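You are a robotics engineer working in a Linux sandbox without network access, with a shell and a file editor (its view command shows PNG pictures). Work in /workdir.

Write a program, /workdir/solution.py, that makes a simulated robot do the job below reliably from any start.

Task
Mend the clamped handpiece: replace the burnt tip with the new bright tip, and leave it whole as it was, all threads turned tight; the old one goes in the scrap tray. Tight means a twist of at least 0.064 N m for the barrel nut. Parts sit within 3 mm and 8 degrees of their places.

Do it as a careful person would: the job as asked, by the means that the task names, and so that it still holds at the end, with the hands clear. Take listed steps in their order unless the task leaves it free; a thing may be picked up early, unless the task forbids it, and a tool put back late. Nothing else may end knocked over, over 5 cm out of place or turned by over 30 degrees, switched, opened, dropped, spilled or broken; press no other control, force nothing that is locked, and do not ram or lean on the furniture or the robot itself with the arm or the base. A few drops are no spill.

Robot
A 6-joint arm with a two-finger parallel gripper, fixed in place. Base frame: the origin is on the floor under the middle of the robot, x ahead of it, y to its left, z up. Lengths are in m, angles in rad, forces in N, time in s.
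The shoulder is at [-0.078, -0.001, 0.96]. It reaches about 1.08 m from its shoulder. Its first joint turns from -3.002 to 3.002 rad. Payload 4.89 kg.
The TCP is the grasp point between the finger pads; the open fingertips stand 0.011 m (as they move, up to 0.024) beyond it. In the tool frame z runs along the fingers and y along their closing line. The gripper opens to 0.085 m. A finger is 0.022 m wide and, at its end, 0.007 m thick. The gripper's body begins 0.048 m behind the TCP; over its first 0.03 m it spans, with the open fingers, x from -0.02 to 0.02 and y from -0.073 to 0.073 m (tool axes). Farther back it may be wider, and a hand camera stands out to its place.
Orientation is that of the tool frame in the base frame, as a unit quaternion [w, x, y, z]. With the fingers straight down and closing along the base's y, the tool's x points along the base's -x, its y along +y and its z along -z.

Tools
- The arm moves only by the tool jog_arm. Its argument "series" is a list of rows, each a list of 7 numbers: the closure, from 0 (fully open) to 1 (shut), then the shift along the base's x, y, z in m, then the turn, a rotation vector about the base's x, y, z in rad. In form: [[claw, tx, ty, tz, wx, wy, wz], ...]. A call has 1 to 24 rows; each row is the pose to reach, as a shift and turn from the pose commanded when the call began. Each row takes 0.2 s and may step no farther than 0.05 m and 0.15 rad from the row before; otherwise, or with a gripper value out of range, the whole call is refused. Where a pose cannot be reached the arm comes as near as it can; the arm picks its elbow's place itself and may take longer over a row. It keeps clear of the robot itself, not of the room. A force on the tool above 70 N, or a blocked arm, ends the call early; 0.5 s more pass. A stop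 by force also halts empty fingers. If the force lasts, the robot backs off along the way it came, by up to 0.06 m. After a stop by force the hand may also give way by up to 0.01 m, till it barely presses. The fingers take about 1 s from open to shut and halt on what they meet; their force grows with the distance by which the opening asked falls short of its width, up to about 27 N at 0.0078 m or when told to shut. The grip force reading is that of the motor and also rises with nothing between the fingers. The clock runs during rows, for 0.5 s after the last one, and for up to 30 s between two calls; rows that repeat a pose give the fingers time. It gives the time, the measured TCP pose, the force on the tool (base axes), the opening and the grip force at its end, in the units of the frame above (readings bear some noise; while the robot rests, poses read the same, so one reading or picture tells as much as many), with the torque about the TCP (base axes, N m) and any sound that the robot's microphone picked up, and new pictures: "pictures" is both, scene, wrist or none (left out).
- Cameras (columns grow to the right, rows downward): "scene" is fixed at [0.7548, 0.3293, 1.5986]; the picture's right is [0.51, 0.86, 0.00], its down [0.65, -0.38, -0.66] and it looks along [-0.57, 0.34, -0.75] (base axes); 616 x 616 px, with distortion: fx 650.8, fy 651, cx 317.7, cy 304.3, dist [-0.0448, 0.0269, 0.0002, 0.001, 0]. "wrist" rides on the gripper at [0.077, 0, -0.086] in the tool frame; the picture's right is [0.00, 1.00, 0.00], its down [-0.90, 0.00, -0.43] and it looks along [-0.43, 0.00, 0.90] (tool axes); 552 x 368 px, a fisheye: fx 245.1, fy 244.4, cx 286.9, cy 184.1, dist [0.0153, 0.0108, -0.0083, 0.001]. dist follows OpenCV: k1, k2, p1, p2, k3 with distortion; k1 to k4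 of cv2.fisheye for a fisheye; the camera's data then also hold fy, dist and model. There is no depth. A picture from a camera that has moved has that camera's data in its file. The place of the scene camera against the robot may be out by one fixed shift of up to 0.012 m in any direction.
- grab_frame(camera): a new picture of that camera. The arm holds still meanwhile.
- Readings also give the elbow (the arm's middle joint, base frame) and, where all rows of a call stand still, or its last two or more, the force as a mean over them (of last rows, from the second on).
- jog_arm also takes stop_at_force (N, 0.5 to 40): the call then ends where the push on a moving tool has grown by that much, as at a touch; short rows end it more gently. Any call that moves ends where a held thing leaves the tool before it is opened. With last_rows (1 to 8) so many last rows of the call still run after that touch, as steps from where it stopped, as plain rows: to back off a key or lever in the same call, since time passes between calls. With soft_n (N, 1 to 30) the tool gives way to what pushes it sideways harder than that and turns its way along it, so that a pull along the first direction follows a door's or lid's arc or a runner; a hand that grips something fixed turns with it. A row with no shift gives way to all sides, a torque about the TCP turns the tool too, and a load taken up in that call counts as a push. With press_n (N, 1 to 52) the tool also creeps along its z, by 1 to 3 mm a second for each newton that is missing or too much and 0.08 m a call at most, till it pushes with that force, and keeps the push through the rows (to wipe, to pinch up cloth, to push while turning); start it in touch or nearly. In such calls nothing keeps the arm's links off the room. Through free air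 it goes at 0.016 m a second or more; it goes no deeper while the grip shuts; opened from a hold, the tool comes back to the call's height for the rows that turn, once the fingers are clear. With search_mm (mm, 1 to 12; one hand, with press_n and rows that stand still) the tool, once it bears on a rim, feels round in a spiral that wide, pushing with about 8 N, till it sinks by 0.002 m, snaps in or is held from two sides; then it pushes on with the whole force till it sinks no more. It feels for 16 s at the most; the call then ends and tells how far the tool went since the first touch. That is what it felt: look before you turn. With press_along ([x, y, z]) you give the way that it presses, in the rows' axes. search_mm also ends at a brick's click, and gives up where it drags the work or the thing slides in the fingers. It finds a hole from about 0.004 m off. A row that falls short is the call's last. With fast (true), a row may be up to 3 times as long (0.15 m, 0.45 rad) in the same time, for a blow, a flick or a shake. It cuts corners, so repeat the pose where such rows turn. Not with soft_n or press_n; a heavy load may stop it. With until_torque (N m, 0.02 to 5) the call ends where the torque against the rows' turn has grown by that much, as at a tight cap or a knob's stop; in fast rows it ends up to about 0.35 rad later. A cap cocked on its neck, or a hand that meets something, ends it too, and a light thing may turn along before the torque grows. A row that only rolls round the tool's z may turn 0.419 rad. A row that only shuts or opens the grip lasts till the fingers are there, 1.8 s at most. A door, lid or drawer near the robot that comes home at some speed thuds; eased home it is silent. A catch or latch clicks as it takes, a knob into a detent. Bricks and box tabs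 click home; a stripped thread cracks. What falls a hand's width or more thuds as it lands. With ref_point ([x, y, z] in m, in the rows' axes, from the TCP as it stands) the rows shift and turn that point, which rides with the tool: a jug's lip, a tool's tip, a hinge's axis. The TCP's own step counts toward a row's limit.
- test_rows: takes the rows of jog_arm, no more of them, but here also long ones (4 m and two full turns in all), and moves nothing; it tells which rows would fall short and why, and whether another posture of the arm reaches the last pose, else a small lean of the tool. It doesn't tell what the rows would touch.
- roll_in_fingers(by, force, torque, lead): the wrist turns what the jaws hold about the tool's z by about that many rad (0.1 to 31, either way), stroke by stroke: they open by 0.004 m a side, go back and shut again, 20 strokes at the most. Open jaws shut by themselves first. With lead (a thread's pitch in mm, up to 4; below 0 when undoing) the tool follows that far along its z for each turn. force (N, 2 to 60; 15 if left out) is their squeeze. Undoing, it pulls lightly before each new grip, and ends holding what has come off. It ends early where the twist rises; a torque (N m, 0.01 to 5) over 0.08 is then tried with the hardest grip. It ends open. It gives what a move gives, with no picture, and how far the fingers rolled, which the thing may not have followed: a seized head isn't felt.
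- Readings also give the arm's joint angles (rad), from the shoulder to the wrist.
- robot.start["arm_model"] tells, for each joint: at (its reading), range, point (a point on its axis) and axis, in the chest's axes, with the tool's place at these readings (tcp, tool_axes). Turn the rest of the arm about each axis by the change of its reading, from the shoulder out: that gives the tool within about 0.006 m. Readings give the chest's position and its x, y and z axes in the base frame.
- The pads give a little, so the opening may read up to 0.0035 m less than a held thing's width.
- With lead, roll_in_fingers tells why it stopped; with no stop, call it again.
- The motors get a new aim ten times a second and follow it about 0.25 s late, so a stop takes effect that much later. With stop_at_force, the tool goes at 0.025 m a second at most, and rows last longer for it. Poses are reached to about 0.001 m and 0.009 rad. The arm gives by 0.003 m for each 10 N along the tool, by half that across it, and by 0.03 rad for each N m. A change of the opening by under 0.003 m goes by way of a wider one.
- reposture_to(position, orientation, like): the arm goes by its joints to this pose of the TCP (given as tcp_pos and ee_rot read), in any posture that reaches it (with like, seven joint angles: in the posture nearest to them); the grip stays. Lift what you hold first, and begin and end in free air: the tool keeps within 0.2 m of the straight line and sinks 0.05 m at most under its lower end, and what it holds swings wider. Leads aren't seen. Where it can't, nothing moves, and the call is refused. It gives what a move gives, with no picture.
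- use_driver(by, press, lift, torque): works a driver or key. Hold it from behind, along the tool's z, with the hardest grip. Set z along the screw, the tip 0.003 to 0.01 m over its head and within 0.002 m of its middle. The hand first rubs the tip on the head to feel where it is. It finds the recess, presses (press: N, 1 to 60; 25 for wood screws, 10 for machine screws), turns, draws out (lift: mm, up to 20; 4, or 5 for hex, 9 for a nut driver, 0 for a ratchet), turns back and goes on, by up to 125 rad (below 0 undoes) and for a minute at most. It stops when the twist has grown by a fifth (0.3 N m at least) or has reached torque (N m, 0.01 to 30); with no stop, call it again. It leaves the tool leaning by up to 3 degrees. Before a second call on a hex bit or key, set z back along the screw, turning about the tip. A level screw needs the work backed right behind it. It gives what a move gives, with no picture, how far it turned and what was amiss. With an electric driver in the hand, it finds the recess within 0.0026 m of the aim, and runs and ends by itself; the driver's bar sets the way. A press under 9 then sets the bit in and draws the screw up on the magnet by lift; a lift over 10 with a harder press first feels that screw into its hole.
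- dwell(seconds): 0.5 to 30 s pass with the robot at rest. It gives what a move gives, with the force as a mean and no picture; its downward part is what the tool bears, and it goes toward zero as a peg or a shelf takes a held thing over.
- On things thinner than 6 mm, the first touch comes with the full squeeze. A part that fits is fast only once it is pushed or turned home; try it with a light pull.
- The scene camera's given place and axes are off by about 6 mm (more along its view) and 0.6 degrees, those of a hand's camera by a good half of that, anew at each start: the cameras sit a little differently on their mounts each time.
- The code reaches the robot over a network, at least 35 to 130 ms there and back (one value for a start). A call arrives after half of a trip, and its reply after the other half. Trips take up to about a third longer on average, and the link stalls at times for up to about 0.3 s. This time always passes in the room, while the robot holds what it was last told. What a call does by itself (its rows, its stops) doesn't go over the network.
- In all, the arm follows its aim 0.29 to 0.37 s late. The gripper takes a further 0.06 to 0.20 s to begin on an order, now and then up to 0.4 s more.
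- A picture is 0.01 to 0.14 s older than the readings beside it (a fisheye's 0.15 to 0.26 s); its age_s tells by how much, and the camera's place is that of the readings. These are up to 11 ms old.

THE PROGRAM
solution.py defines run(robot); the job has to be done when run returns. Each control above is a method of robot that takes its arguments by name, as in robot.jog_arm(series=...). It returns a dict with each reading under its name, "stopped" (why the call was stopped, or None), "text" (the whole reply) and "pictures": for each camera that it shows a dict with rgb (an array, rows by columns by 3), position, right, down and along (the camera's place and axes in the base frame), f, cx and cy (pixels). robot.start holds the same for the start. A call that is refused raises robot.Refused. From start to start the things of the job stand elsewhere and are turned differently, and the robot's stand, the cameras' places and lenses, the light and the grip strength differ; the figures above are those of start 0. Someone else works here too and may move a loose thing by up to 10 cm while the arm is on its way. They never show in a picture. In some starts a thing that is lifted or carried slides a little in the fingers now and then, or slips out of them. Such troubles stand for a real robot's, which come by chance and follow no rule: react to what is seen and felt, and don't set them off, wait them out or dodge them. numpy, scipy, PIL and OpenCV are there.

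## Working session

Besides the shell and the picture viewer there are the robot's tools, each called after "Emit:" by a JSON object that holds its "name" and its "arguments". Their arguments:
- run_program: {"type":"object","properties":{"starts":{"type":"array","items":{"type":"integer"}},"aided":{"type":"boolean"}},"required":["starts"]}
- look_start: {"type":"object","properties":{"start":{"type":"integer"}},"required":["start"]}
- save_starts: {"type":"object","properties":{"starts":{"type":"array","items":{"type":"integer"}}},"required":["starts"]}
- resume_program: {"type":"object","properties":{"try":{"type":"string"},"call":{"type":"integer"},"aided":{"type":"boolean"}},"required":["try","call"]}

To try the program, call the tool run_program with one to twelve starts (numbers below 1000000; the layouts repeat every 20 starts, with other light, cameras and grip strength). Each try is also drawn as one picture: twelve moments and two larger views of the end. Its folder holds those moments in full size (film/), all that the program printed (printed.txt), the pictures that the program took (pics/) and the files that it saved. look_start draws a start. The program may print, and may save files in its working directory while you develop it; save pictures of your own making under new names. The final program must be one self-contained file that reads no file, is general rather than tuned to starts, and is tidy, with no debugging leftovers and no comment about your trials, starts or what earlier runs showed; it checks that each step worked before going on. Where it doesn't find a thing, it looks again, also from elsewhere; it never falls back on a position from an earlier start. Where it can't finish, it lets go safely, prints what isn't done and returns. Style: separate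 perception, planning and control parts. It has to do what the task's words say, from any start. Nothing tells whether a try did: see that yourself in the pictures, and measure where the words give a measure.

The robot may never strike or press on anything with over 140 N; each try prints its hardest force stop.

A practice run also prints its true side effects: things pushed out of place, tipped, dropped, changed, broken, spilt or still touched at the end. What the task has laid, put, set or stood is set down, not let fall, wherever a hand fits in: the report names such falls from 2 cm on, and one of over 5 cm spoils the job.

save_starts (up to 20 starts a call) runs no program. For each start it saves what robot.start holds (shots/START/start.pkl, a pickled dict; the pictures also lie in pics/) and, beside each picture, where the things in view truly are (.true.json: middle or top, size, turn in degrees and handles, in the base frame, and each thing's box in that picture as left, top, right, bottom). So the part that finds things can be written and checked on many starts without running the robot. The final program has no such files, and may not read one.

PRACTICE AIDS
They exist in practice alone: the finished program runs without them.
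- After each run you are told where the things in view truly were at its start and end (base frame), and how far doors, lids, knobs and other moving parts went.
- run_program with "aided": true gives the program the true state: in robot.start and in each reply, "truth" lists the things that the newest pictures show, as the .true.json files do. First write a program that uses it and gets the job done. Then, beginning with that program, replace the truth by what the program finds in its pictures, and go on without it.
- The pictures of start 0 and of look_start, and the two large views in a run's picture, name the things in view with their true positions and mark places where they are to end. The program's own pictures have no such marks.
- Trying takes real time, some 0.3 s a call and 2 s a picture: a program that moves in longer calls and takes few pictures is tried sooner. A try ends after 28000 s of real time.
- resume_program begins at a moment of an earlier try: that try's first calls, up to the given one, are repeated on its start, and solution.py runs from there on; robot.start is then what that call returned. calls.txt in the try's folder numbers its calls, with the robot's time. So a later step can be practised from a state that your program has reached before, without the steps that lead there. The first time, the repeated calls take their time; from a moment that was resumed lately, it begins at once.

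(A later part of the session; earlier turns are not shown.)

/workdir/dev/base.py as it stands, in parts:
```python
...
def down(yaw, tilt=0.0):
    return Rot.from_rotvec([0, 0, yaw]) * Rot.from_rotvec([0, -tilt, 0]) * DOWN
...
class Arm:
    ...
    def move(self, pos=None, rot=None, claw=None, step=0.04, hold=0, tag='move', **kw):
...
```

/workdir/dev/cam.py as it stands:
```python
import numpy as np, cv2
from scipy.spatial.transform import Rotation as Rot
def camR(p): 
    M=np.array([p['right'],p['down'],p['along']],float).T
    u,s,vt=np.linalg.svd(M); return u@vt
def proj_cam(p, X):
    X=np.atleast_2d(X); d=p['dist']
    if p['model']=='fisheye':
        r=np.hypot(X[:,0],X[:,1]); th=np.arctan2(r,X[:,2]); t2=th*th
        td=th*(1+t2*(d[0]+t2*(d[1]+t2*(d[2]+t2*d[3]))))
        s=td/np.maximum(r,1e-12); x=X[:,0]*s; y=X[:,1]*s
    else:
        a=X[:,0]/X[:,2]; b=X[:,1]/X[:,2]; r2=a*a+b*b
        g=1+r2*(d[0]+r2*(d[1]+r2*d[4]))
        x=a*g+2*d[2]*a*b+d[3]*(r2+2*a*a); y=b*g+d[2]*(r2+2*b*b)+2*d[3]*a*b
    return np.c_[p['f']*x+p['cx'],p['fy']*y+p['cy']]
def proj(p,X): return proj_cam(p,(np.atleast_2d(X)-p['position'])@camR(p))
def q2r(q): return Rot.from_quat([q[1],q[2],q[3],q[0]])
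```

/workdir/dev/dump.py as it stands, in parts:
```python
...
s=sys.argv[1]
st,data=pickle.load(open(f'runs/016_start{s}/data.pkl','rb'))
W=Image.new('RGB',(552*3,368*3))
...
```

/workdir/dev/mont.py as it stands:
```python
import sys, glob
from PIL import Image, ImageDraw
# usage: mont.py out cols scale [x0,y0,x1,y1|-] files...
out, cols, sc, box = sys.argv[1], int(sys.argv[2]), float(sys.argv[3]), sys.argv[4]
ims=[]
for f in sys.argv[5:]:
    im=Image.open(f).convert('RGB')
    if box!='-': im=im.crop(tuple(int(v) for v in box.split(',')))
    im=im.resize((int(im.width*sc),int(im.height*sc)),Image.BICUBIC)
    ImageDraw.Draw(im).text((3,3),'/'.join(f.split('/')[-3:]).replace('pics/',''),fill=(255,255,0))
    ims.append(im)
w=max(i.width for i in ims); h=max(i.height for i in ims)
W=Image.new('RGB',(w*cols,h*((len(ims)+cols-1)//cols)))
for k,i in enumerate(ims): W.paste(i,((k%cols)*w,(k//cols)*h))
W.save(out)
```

View /tmp/d20.png

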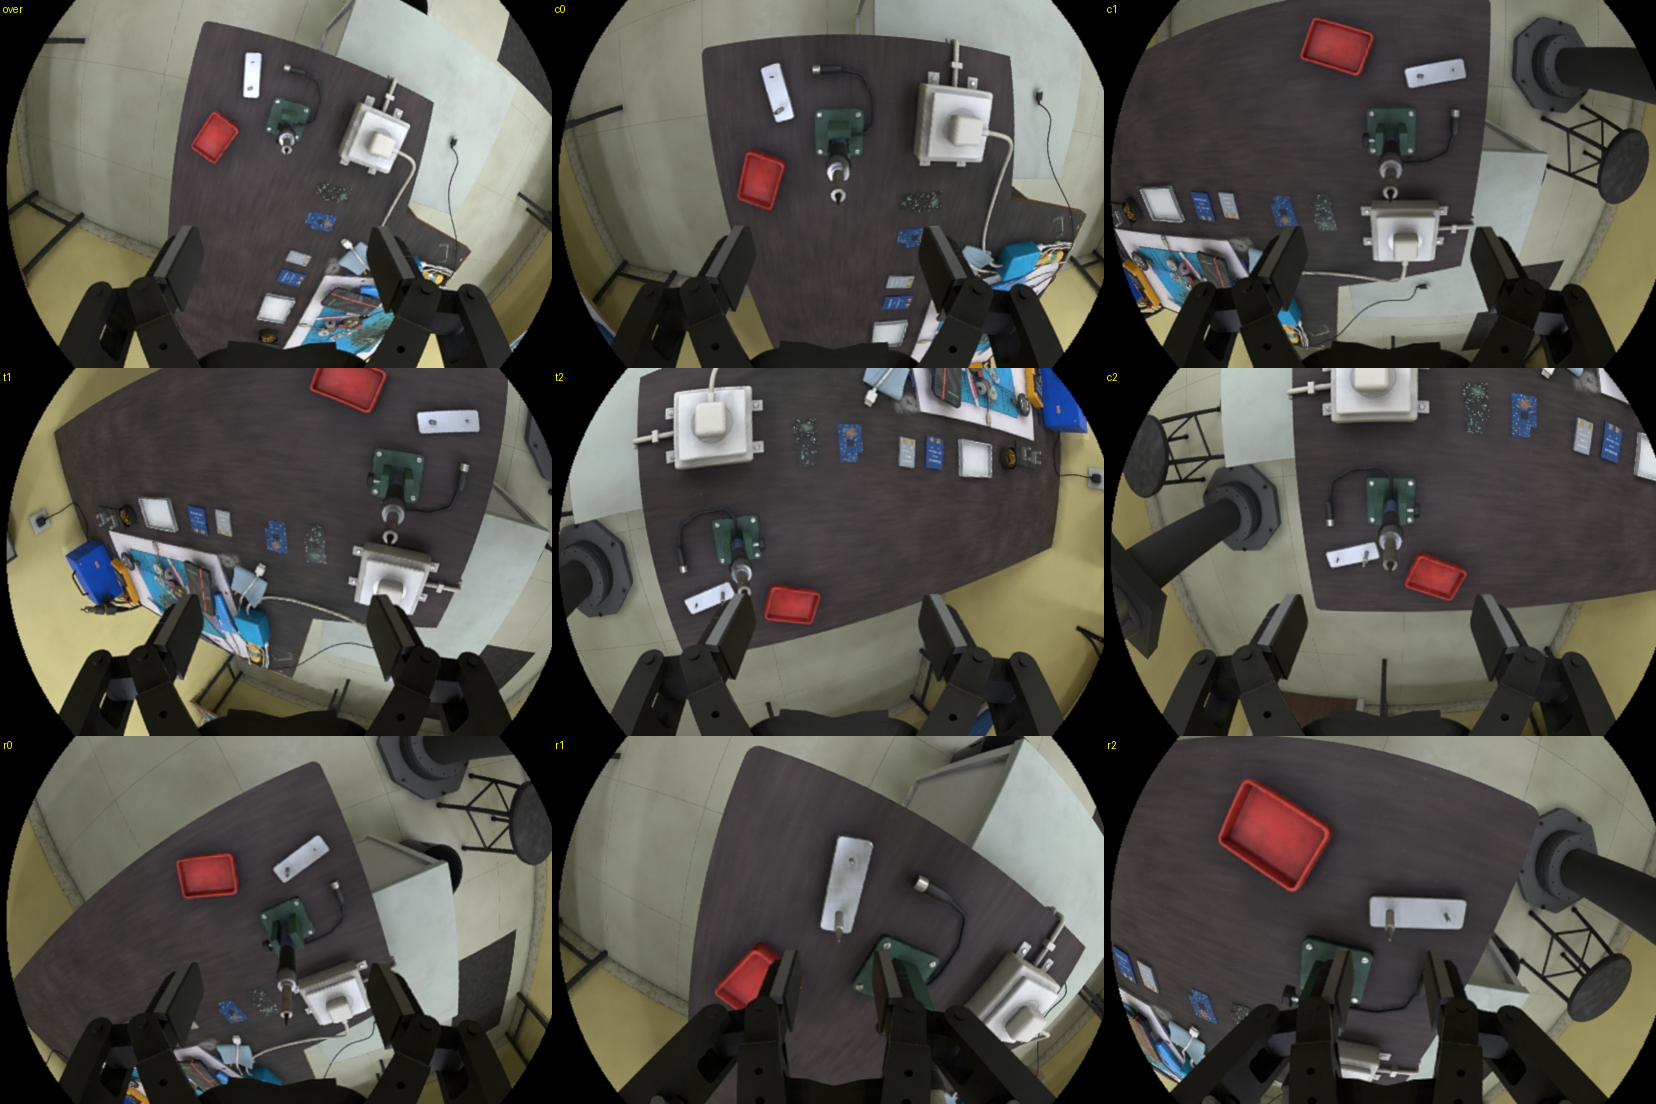

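View /tmp/d25.png

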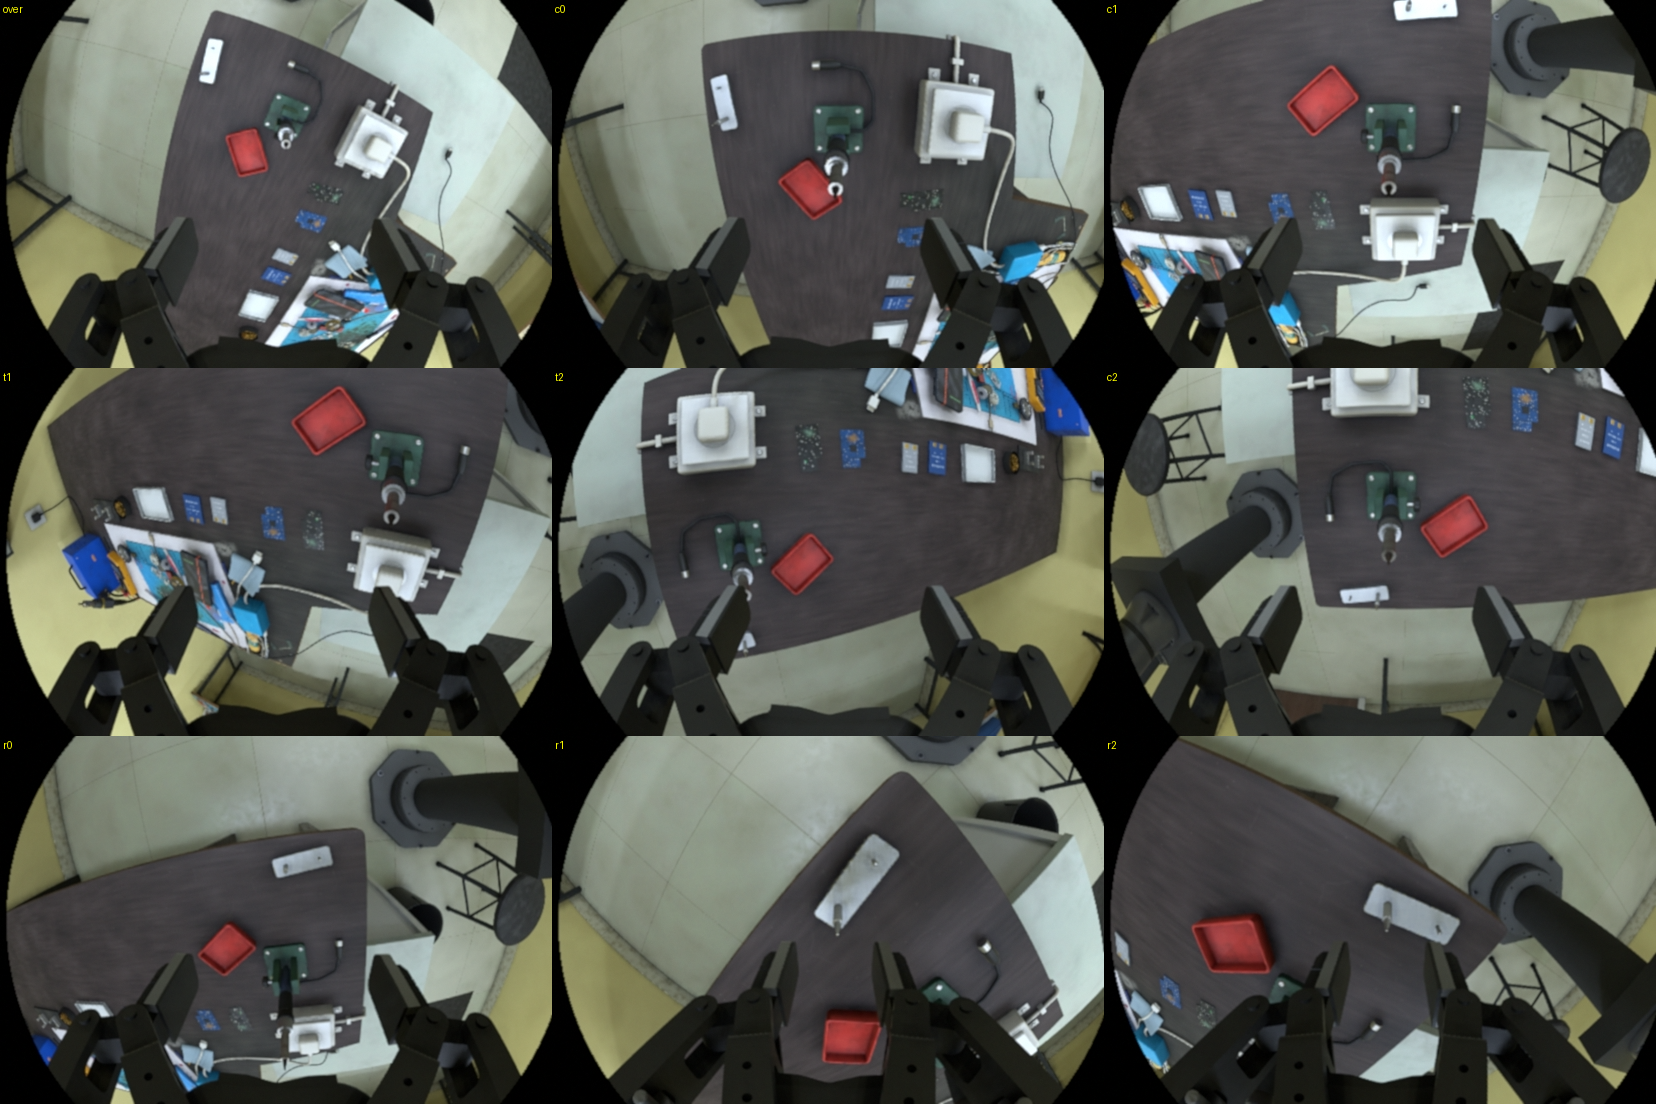

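View /tmp/d28.png

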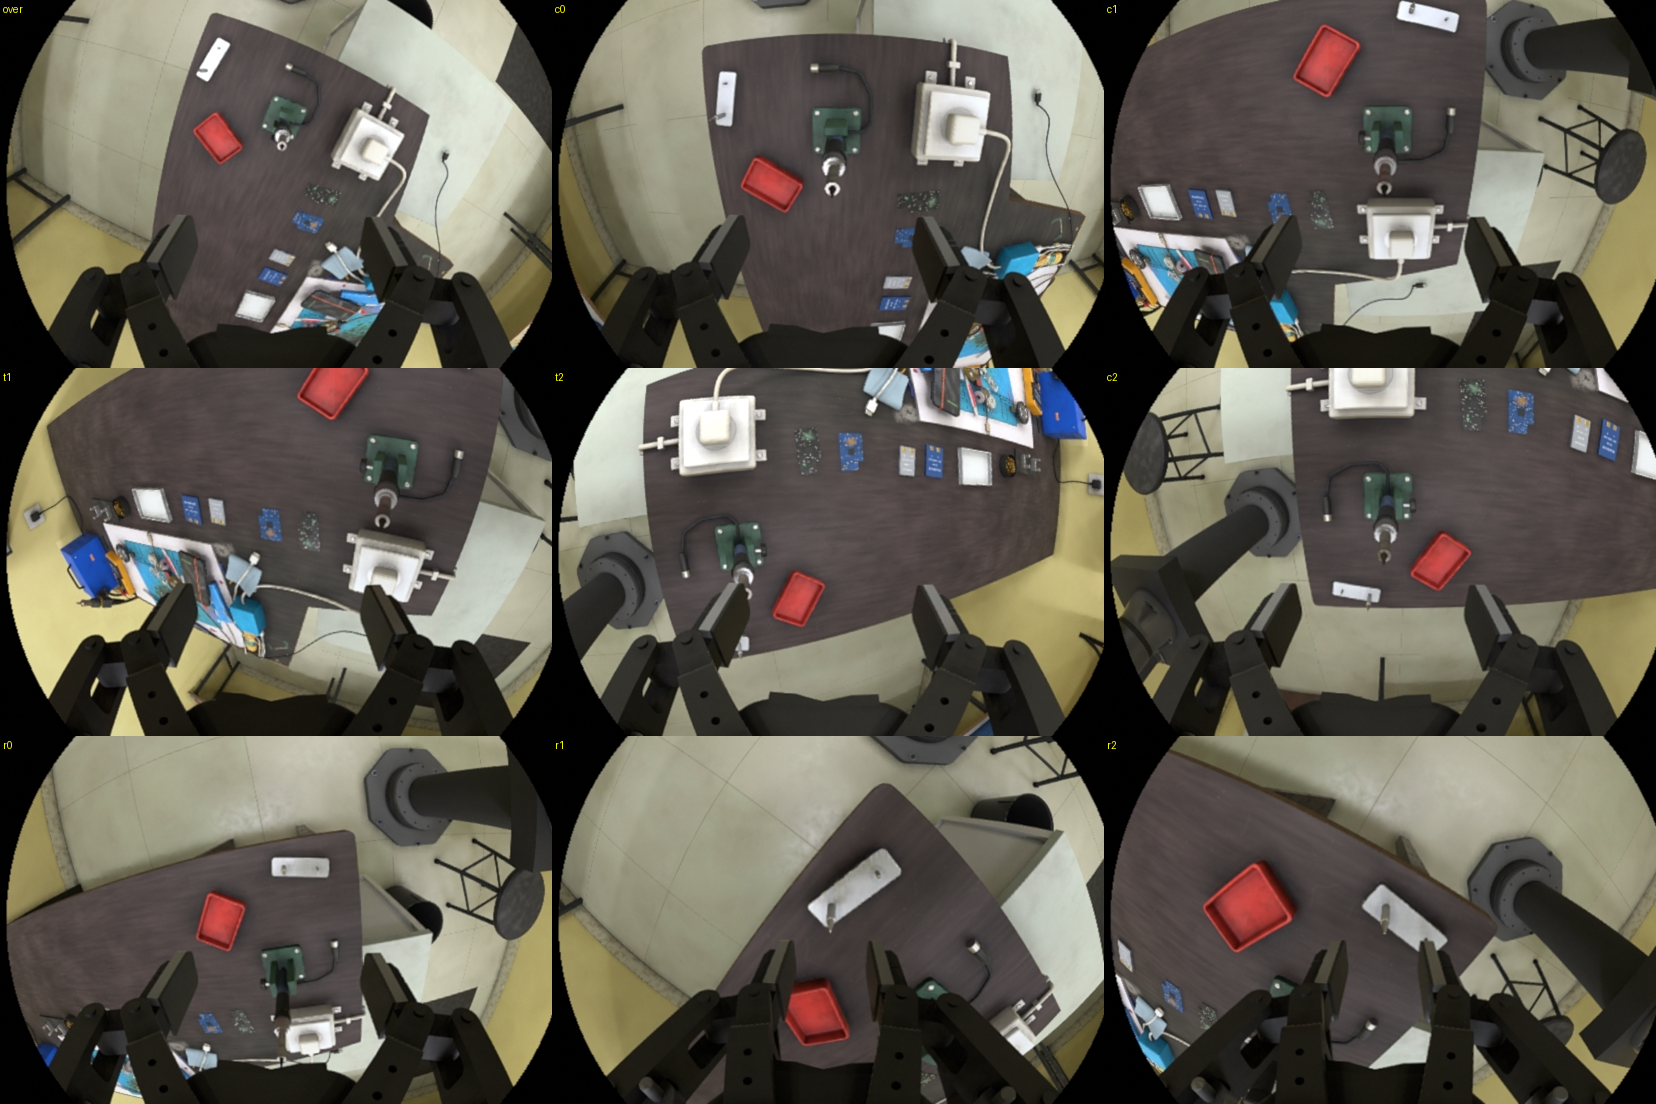

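```bash
cd /workdir; cat > /tmp/a.py <<'E'
import pickle,json,numpy as np
np.set_printoptions(precision=3,suppress=True)
for s in range(20):
    st=pickle.load(open(f'shots/{s}/start.pkl','rb'))
    tr=json.load(open(f'shots/{s}/pics/000_scene.true.json'))
    if isinstance(tr,dict): tr=tr.get('things',tr)
    d={t['name']:t for t in tr}
    n=np.array(d['barrel nut']['centre'][:2]); yaw=np.radians(d['barrel nut']['yaw']); R=np.array([[np.cos(yaw),np.sin(yaw)],[-np.sin(yaw),np.cos(yaw)]])
    b=R@(np.array(d['bright tip']['centre'][:2])-n) if 'bright tip' in d else None
    t=R@(np.array(d['scrap']['top'][:2])-n) if 'scrap' in d else None
    print(s,np.array(st['tcp_pos']),st['ee_rot'],np.array(st['joint angles'])[[0,6]],'nut',n,d['barrel nut']['yaw'],'tip',b,'tray',t, np.array(st['pictures']['scene']['position']))
print(st.keys()); print(st['arm_model'])
E
python3 /tmp/a.py; ls runs/008_start2 runs/008_start2/film runs/008_start2/pics runs/009_start2/pics
```

```text
0 [-0.078  0.555  1.145] [0.0, 0.0, 1.0, 0.0] [1.578 1.578] nut [0.41  0.679] 45.0 tip [-0.035 -0.074] tray [ 0.067 -0.114] [0.755 0.329 1.599]
1 [ 0.53  -0.184  1.212] [0.001, 0.001, 1.0, 0.0] [-0.642 -0.641] nut [0.57 0.19] 0.0 tip [-0.04  -0.079] tray [ 0.045 -0.126] [1.024 0.188 1.485]
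2 [ 0.517 -0.217  1.164] [0.0, 0.0, 1.0, 0.0] [-0.71 -0.71] nut [0.72 0.19] 0.0 tip [ 0.014 -0.153] tray [ 0.084 -0.014] [1.092 0.535 1.417]
3 [ 0.241 -0.386  1.188] [0.0, 0.0, 1.0, 0.0] [-1.454 -1.454] nut [ 0.608 -0.339] -45.0 tip [ 0.071 -0.151] tray [ 0.063 -0.057] [ 0.318 -0.981  1.415]
4 [ 0.438 -0.245  1.142] [0.0, 0.0, 1.0, 0.0] [-0.876 -0.876] nut [ 0.39 -0.57] -90.0 tip [ 0.036 -0.13 ] tray [ 0.079 -0.005] [-0.363 -0.42   1.455]
5 [ 0.434 -0.182  1.235] [0.0, 0.0, 1.0, -0.001] [-0.78 -0.78] nut [0.62 0.24] 0.0 tip [-0.021 -0.153] tray [ 0.086 -0.039] [ 1.349 -0.233  1.781]
6 [0.339 0.313 1.156] [0.0, 0.0, 1.0, 0.0] [0.517 0.517] nut [0.57 0.24] 0.0 tip [ 0.078 -0.059] tray [0.085 0.038] [1.092 0.37  1.454]
7 [0.139 0.454 1.188] [0.0, 0.0, 1.0, 0.0] [1.103 1.103] nut [0.269 0.608] 45.0 tip [ 0.041 -0.143] tray [ 0.088 -0.018] [-0.143  0.805  1.563]
8 [ 0.528 -0.188  1.207] [0.0, 0.0, 1.0, 0.0] [-0.649 -0.649] nut [0.62 0.24] 0.0 tip [-0.028 -0.156] tray [ 0.077 -0.094] [ 0.985 -0.376  1.474]
9 [ 0.491 -0.037  1.201] [0.0, 0.0, 1.0, 0.0] [-0.4 -0.4] nut [0.72 0.19] 0.0 tip [-0.036 -0.083] tray [ 0.04  -0.073] [ 1.03  -0.341  1.419]
10 [ 0.488 -0.276  1.163] [0.0, 0.0, 1.0, 0.0] [-0.84 -0.84] nut [0.72 0.19] 0.0 tip [ 0.06  -0.063] tray [ 0.043 -0.144] [ 1.134 -0.083  1.572]
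11 [ 0.505 -0.244  1.179] [0.0, 0.0, 1.0, 0.0] [-0.77 -0.77] nut [0.57 0.14] 0.0 tip [-0.031 -0.121] tray [0.083 0.044] [1.1   0.292 1.478]
12 [-0.083  0.523  1.17 ] [0.001, -0.001, 1.0, 0.001] [1.588 1.588] nut [0.375 0.644] 45.0 tip [ 0.005 -0.11 ] tray [0.097 0.009] [0.243 1.165 1.556]
13 [0.323 0.215 1.234] [0.0, 0.0, 1.0, 0.0] [0.279 0.279] nut [0.77 0.24] 0.0 tip [-0.035 -0.105] tray [ 0.085 -0.08 ] [1.167 0.064 1.561]
14 [-0.053  0.453  1.147] [0.0, 0.0, 1.0, 0.001] [1.525 1.524] nut [0.304 0.573] 45.0 tip [ 0.066 -0.09 ] tray [0.088 0.003] [0.079 0.969 1.6  ]
15 [0.113 0.461 1.224] [0.0, 0.0, 1.0, 0.0] [1.164 1.164] nut [0.41  0.679] 45.0 tip [-0.04  -0.087] tray [ 0.047 -0.122] [0.508 0.986 1.612]
16 [ 0.504 -0.245  1.223] [0.0, 0.0, 1.0, 0.0] [-0.771 -0.771] nut [0.67 0.19] 0.0 tip [-0.031 -0.125] tray [ 0.06  -0.119] [ 1.086 -0.23   1.54 ]
17 [0.245 0.406 1.23 ] [0.0, 0.0, 1.0, 0.0] [0.84 0.84] nut [0.77 0.24] 0.0 tip [-0.007 -0.127] tray [ 0.082 -0.044] [ 0.478 -0.361  1.634]
18 [0.493 0.132 1.193] [0.0, 0.0, 1.0, 0.0] [-0.005 -0.005] nut [0.44 0.68] -90.0 tip [-0.001 -0.114] tray [0.091 0.005] [1.048 0.357 1.437]
19 [0.383 0.321 1.194] [0.0, 0.0, 1.0, 0.0] [0.483 0.483] nut [0.72 0.24] 0.0 tip [-0.042 -0.104] tray [ 0.037 -0.1  ] [ 0.962 -0.08   1.596]
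dict_keys(['stopped', 'text', 'clock', 'tcp_pos', 'ee_rot', 'wrist_force', 'torque', 'gripper_width', 'finger_force', 'joint angles', 'elbow', 'chest position', 'chest axes', 'pictures', 'arm_model'])
{'at': [0.48328, -0.12584, 0.0, 1.55648, 1.43065, 1.5708, 0.48328], 'range': [[-2.96706, 2.96706], [-1.65806, 1.95477], [0.0, 0.0], [0.03491, 2.86234], [-1.15192, 4.76475], [-2.96706, 2.96706], [-3.05433, 3.05433]], 'point': [[0.06, 0.0, 0.0], [-0.0041, 0.1222, 0.0], [-0.0041, 0.1222, 0.0], [0.0095, -0.0186, 0.4216], [0.3533, 0.1618, 0.4764], [0.2942, 0.2743, 0.4764], [0.3828, 0.3207, 0.3764]], 'axis': [[0.0, 0.0, 1.0], [-0.4647, 0.8855, 0.0], [0.0, 0.0, 0.0], [-0.4647, 0.8855, 0.0], [0.4647, -0.8855, 0.0], [-0.8855, -0.4647, 0.0], [0.0, 0.0, -1.0]], 'slides': [False, False, False, False, False, False, False], 'tcp': [0.3828, 0.3207, 0.2343], 'tool_axes': [[-1.0, 0.0, 0.0], [0.0, 1.0, 0.0], [0.0, 0.0, -1.0]]}
runs/008_start2:
calls.txt
film
film.png
log.pkl
pics
printed.txt
solution.py

runs/008_start2/film:
00_228s.png
01_241s.png
02_241s.png
03_254s.png
04_254s.png
05_269s.png
06_269s.png
07_269s.png
08_269s.png
09_286s.png
10_286s.png
11_290s.png

runs/008_start2/pics:
075_scene.json
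075_scene.png
077_wrist.json
077_wrist.png
080_wrist.json
080_wrist.png
083_wrist.json
083_wrist.png
086_wrist.json
086_wrist.png
089_wrist.json
089_wrist.png

runs/009_start2/pics:
074_scene.json
074_scene.png
077_wrist.json
077_wrist.png
079_wrist.json
079_wrist.png
084_wrist.json
084_wrist.png
086_wrist.json
086_wrist.png
088_wrist.json
088_wrist.png
090_wrist.json
090_wrist.png
093_wrist.json
093_wrist.png
095_wrist.json
095_wrist.png
098_wrist.json
098_wrist.png
107_wrist.json
107_wrist.png
```

```bash
cd /workdir; ls runs/009_start2/film runs/011_start2/film runs/016_start20/film; python3 -c "
from PIL import Image
import glob
for f in sorted(glob.glob('runs/016_start20/film/*'))[:2]: print(Image.open(f).size)"; python3 dev/mont.py /tmp/m.png 4 0.7 - runs/016_start20/film/*
```

```text
runs/009_start2/film:
00_228s.png
01_241s.png
02_241s.png
03_254s.png
04_267s.png
05_267s.png
06_270s.png
07_270s.png
08_284s.png
09_300s.png
10_300s.png
11_311s.png

runs/011_start2/film:
00_309s.png
01_309s.png
02_326s.png
03_326s.png
04_326s.png
05_343s.png
06_343s.png
07_362s.png
08_362s.png
09_362s.png
10_362s.png
11_362s.png

runs/016_start20/film:
00_0s.png
01_8s.png
02_8s.png
03_14s.png
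04_14s.png
05_19s.png
06_19s.png
07_24s.png
08_24s.png
09_31s.png
10_31s.png
11_33s.png
(640, 400)
(640, 400)
```

View /tmp/m.png

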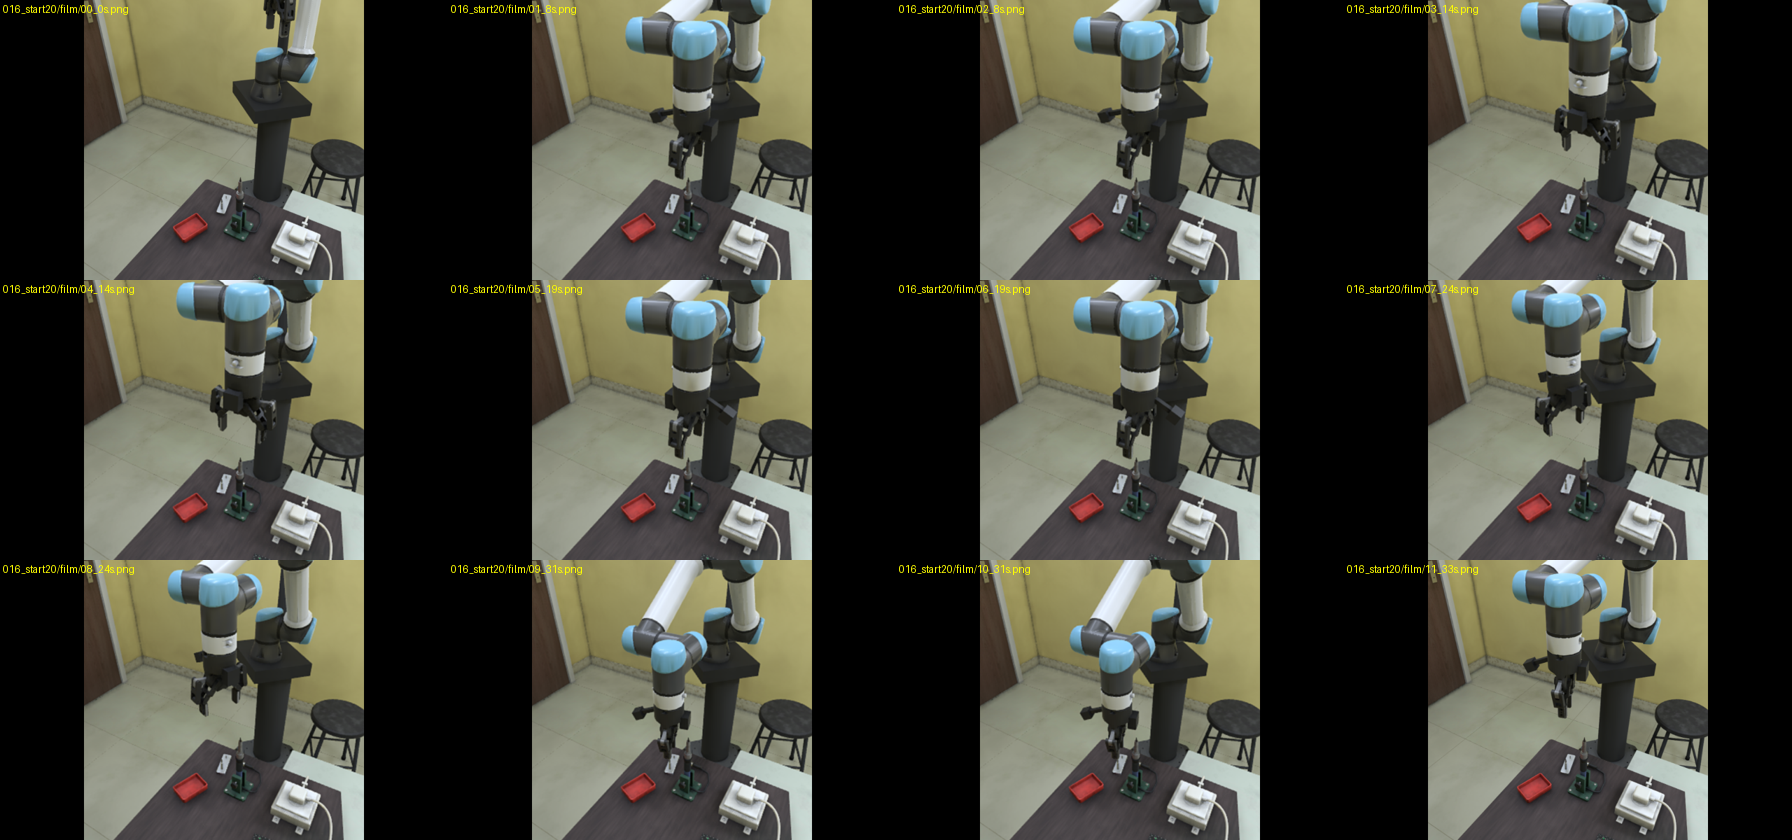

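```bash
cd /workdir; cp dev/base.py solution.py; cat >> solution.py <<'E'

def run(robot):
    a = Arm(robot)
    a.note = lambda r, tag='': (setattr(a,'last',r), print(r['text']) if r['stopped'] or 'reach' in r['text'] else None, r)[2]
    cam = np.array(robot.start['pictures']['scene']['position'])
    al = np.array(robot.start['pictures']['scene']['along'])
    p = cam + al * 0.55; p[2] = 1.08
    d = cam - p
    face = np.arctan2(d[1], d[0])
    tilt = np.arctan2(d[2]-0.08, np.hypot(*d[:2]))
    lean = Rot.from_rotvec(np.cross([0,0,1], -np.r_[d[:2],0]/np.hypot(*d[:2])) * tilt*0.7)
    data = []
    a.move(p)
    for yaw, claw in ((face+np.pi/2, 0), (face+np.pi, 0), (face+np.pi, 0.55), (face+np.pi, 0.8), (face+np.pi, 1.0),(face+np.pi/2, 1), (face, 0.65)):
        a.move(p, lean*down(yaw), claw=claw, hold=6)
        r = robot.grab_frame(camera='scene')
        w = robot.grab_frame(camera='wrist')
        data.append((r['pictures']['scene'], w['pictures']['wrist'], a.last['tcp_pos'], a.last['ee_rot'], claw))
    pickle.dump(data, open('hand.pkl', 'wb'))
E
```

```text
(no output)
```

Emit:
{"name": "run_program", "arguments": {"starts": [20], "aided": true}}

```text
start 20: the program ran to its end; ended at 26 s after 23 calls; force stops 0; side effects: none; picture: runs/017_start20/film.png
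truly, at the start (base frame, m): bright tip middle [0.438, 0.602, 0.79], turned 58.0 degrees; barrel nut middle [0.41, 0.679, 0.913], turned 45.0 degrees; burnt tip middle [0.41, 0.679, 0.931], turned 45.0 degrees; scrap top [0.538, 0.646, 0.764], turned 114.0 degrees
truly, at the end (base frame, m): bright tip middle [0.438, 0.602, 0.79], turned 58.0 degrees; barrel nut middle [0.41, 0.679, 0.913], turned 45.0 degrees; burnt tip middle [0.41, 0.679, 0.931], turned 45.0 degrees; scrap top [0.538, 0.646, 0.764], turned 114.0 degrees; charger plug middle [0.286, 0.774, 0.802], turned -135.0 degrees; scrap tray middle [0.538, 0.646, 0.769], turned 114.0 degrees; dead board middle [0.396, 0.849, 0.761], turned -129.0 degrees; tip rack middle [0.426, 0.584, 0.77], turned 58.0 degrees; donor board middle [0.445, 0.898, 0.761], turned -132.0 degrees; charger cord middle [0.304, 0.945, 0.78]; phone cell middle [0.53, 0.969, 0.763], turned -139.0 degrees; white usb-a plug middle [0.415, 0.982, 0.764], turned -162.0 degrees; phone cell middle [0.576, 1.022, 0.763], turned -139.0 degrees
clock: 12.5
tcp_pos: [0.4523, 0.7303, 1.08]
ee_rot: [-0.139, 0.903, 0.39, 0.117]
wrist_force: [0.0, 0.5, 0.0]
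torque: [-0.01, 0.04, 0.04]
gripper_width: 0.0853
finger_force: 0.1
joint angles: [0.873, 0.621, 0.0, 1.031, 1.99, 1.429, -3.061]
elbow: [0.2167, 0.1933, 1.3057]
out of reach, approached as far as the arm can: row 9 (row 9: joint 6 at its end (1 is at the shoulder); short by 0.002 m and 0.087 rad)
joints allow a turn about the tool's z of: [6.109, 0.0]
chest position: [0.0002, 0.0001, 0.9602]
chest axes: [[1.0, 0.0, 0.0], [0.0, 1.0, 0.0], [0.0, 0.0, 1.0]]
clock: 14.2
tcp_pos: [0.4514, 0.7306, 1.0801]
ee_rot: [-0.136, 0.902, 0.391, 0.12]
wrist_force: [0.3, -0.4, -0.1]
torque: [-0.02, 0.02, -0.01]
gripper_width: 0.0385
finger_force: 0.1
joint angles: [0.878, 0.62, 0.0, 1.035, 1.997, 1.438, -3.06]
elbow: [0.2076, 0.1963, 1.3053]
out of reach, approached as far as the arm can: row 1 (row 1: joint 6 at its end (1 is at the shoulder); short by 0.001 m and 0.122 rad)
joints allow a turn about the tool's z of: [6.109, 0.0]
chest position: [0.0002, 0.0001, 0.9602]
chest axes: [[1.0, 0.0, 0.0], [0.0, 1.0, 0.0], [0.0, 0.0, 1.0]]
clock: 16.0
tcp_pos: [0.4514, 0.7306, 1.0801]
ee_rot: [-0.136, 0.902, 0.391, 0.12]
wrist_force: [0.0, -0.5, -0.1]
torque: [-0.02, 0.03, 0.0]
gripper_width: 0.0173
finger_force: 0.0
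joint angles: [0.878, 0.62, 0.0, 1.035, 1.997, 1.438, -3.06]
elbow: [0.2076, 0.1963, 1.3053]
out of reach, approached as far as the arm can: row 1 (row 1: joint 6 at its end (1 is at the shoulder); short by 0.002 m and 0.122 rad)
joints allow a turn about the tool's z of: [6.109, 0.0]
chest position: [0.0002, 0.0001, 0.9602]
chest axes: [[1.0, 0.0, 0.0], [0.0, 1.0, 0.0], [0.0, 0.0, 1.0]]
clock: 17.8
tcp_pos: [0.4506, 0.7318, 1.0803]
ee_rot: [-0.136, 0.902, 0.391, 0.12]
wrist_force: [-0.3, -0.2, -0.1]
torque: [-0.01, 0.02, 0.0]
gripper_width: 0.0001
finger_force: 26.2
joint angles: [0.88, 0.623, 0.0, 1.031, 1.995, 1.438, -3.058]
elbow: [0.2122, 0.1949, 1.3034]
out of reach, approached as far as the arm can: row 1 (row 1: joint 6 at its end (1 is at the shoulder); short by 0.001 m and 0.122 rad)
joints allow a turn about the tool's z of: [6.109, 0.0]
chest position: [0.0002, 0.0001, 0.9602]
chest axes: [[1.0, 0.0, 0.0], [0.0, 1.0, 0.0], [0.0, 0.0, 1.0]]
```

```bash
cd /workdir; cat > /tmp/a.py <<'E'
import pickle,sys,numpy as np,cv2
sys.path.insert(0,'dev')
from cam import *
D=pickle.load(open('runs/017_start20/hand.pkl','rb'))
out=[]
for k,(p,w,pos,q,claw) in enumerate(D):
    R=q2r(q).as_matrix()
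    ax=0 if k in (0,5) else 1
    u=np.arange(-0.12,0.12,0.0005); v=np.arange(-0.22,0.04,0.0005)
    U,V=np.meshgrid(u,v); P=np.zeros(U.shape+(3,)); P[...,ax]=U; P[...,2]=V
    px=proj(p,P.reshape(-1,3)@R.T+pos).reshape(U.shape+(2,)).astype(np.float32)
    im=cv2.remap(np.asarray(p['rgb']),px[...,0],px[...,1],cv2.INTER_CUBIC)
    im=(255*(im/255.)**0.55).astype(np.uint8)
    for x in np.arange(-0.12,0.121,0.02):
        c=int((x+0.12)/0.0005); cv2.line(im,(c,0),(c,im.shape[0]),(255,0,0) if abs(x)<1e-6 else (0,255,255),1)
    for z in np.arange(-0.22,0.04,0.02):
        c=int((z+0.22)/0.0005); cv2.line(im,(0,c),(im.shape[1],c),(255,0,0) if abs(z)<1e-6 else (0,255,255),1)
    cv2.putText(im,f'claw {claw} ax {ax}',(5,15),0,0.5,(255,255,0))
    out.append(im)
cv2.imwrite('/tmp/m.png',np.vstack([np.hstack(out[:3]),np.hstack(out[3:6])])[...,::-1])
E
python3 /tmp/a.py
```

```text
(no output)
```

View /tmp/m.png

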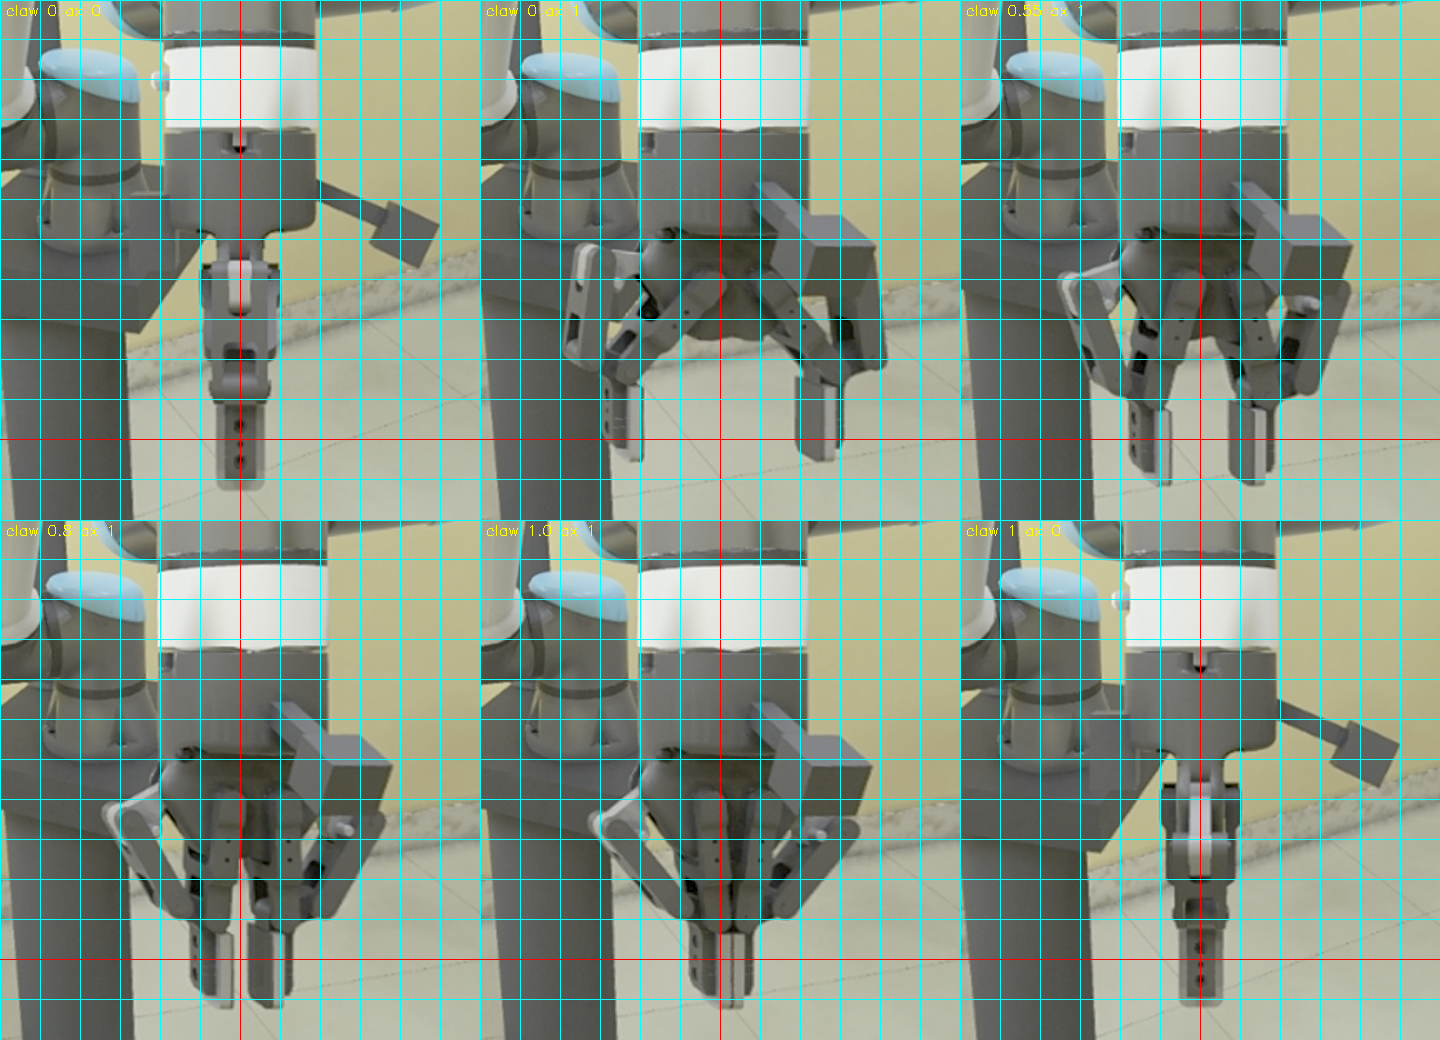

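```bash
cd /workdir; cat > /tmp/a.py <<'E'
import pickle,json,sys,numpy as np,cv2
sys.path.insert(0,'dev')
from cam import *
tiles=[]
for s in range(60):
    st=pickle.load(open(f'shots/{s}/start.pkl','rb'))
    tr=json.load(open(f'shots/{s}/pics/000_scene.true.json'))
    if isinstance(tr,dict): tr=tr.get('things',tr)
    n=[t for t in tr if t['name']=='barrel nut'][0]['centre']
    p=st['pictures']['scene']
    u=np.arange(-0.2,0.2,0.002)
    X,Y=np.meshgrid(u,-u); P=np.stack([X+n[0],Y+n[1],X*0+0.77],-1)
    px=proj(p,P.reshape(-1,3)).reshape(X.shape+(2,)).astype(np.float32)
    im=cv2.remap(np.asarray(p['rgb']),px[...,0],px[...,1],cv2.INTER_LINEAR)
    cv2.putText(im,str(s),(3,12),0,0.4,(255,255,0))
    tiles.append(im)
cv2.imwrite('/tmp/m.png',np.vstack([np.hstack(tiles[i*10:i*10+10]) for i in range(6)])[...,::-1])
E
python3 /tmp/a.py
```

```text
(no output)
```

View /tmp/m.png

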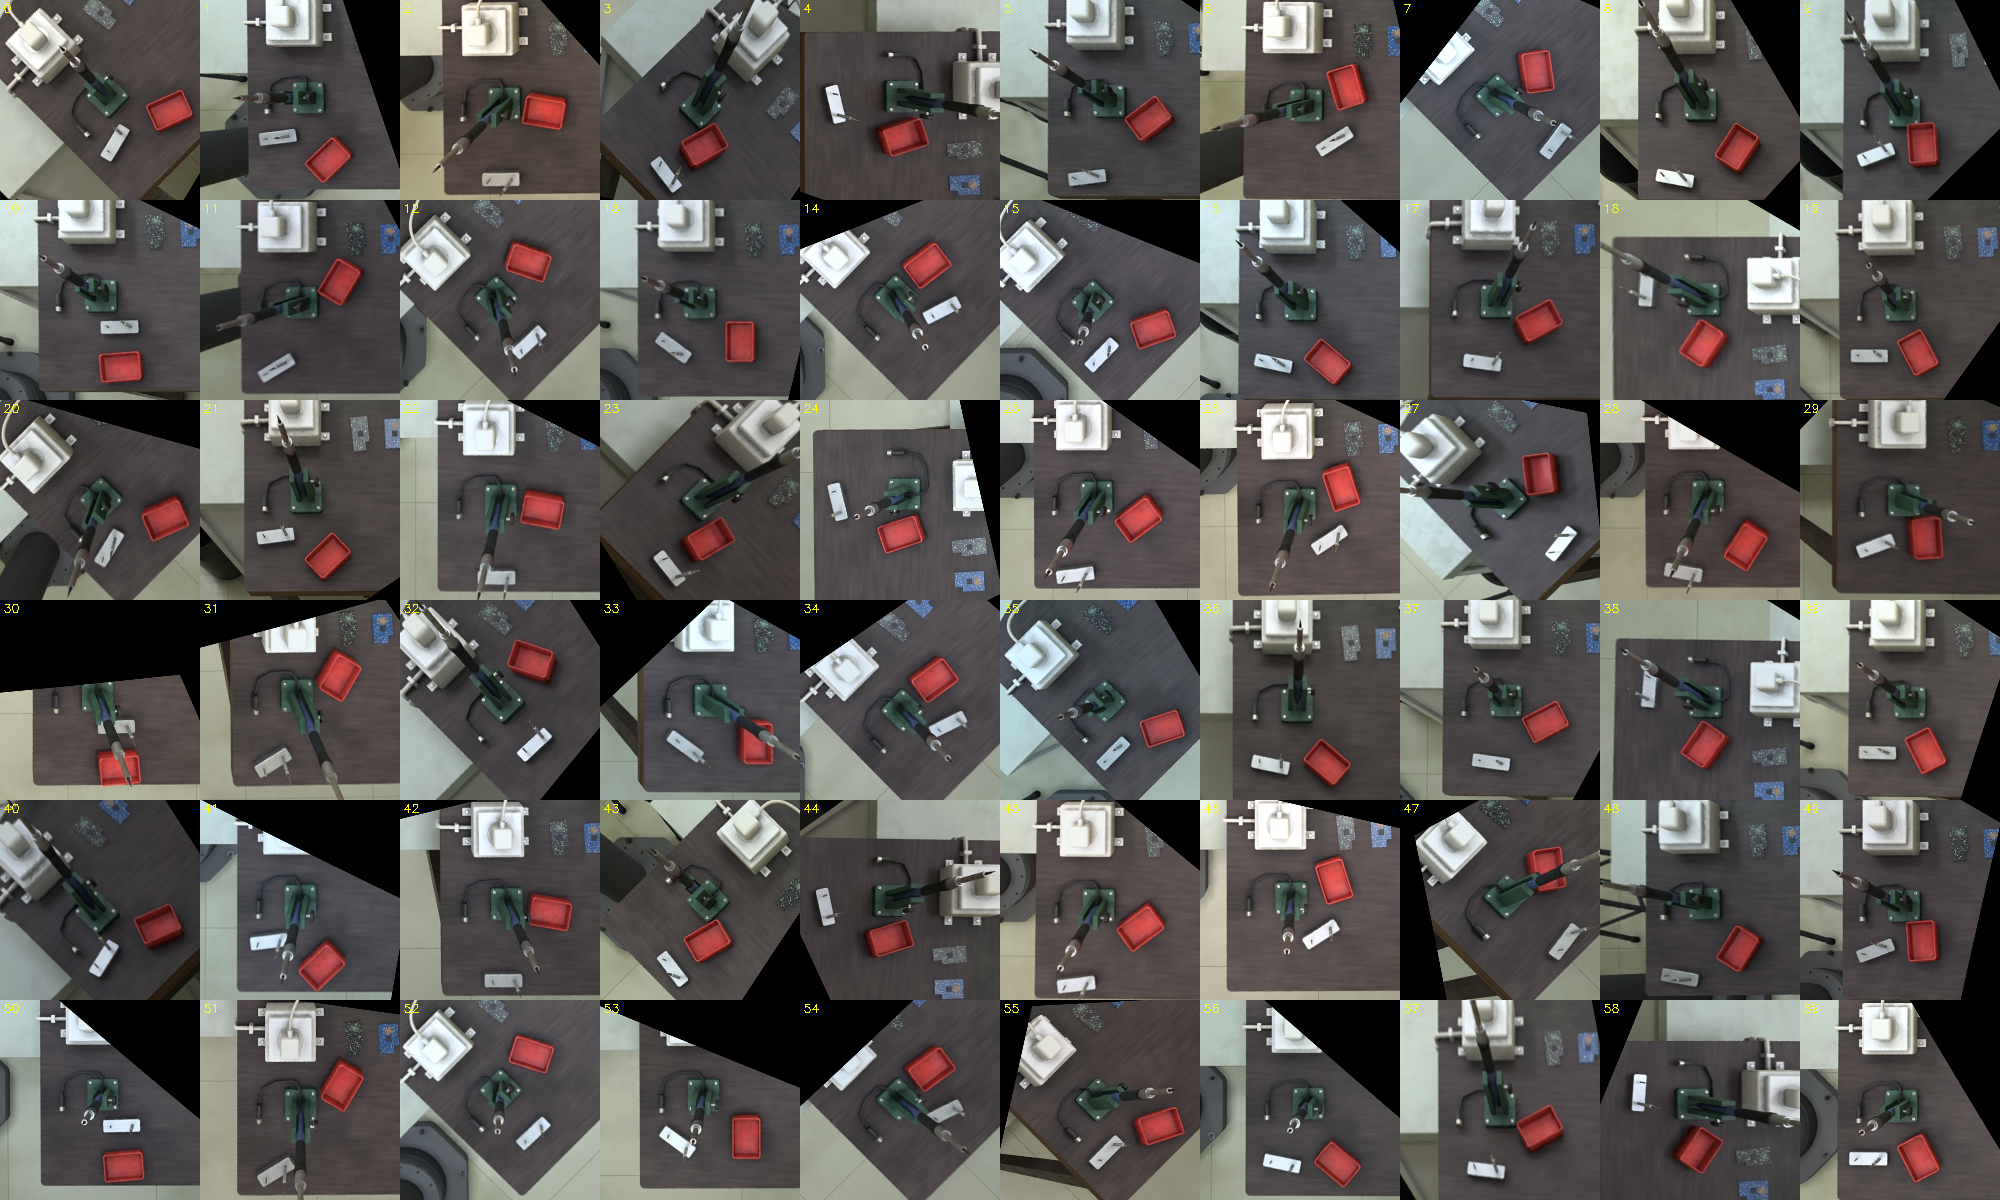

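```bash
cd /workdir; cat > /tmp/a.py <<'E'
import pickle,json,sys,numpy as np,cv2
sys.path.insert(0,'dev')
from cam import *
rows=[]
for s in [20,21,23,24,25,26,27,28,29,30]:
    st,data=pickle.load(open(f'runs/016_start{s}/data.pkl','rb'))
    t=[t for t in st['truth'] if t['name']=='bright tip'][0]; n=t['centre']; a=np.radians(t['yaw'])
    tiles=[]
    for tag,p,pos,q,tr in data:
        if tag not in ('over','c0','c1','r0','r1','r2'): continue
        u=np.arange(-0.075,0.03,0.00033); v=np.arange(-0.025,0.025,0.00033)
        U,V=np.meshgrid(u,-v); P=np.stack([n[0]+U*np.cos(a)-V*np.sin(a),n[1]+U*np.sin(a)+V*np.cos(a),U*0+0.769],-1)
        px=proj(p,P.reshape(-1,3)).reshape(U.shape+(2,)).astype(np.float32)
        im=cv2.remap(np.asarray(p['rgb']),px[...,0],px[...,1],cv2.INTER_CUBIC)
        cv2.putText(im,f'{s}{tag}',(3,12),0,0.4,(255,255,0))
        tiles.append(im)
    rows.append(np.hstack(tiles))
cv2.imwrite('/tmp/m.png',np.vstack(rows)[...,::-1])
E
python3 /tmp/a.py
```

```text
(no output)
```

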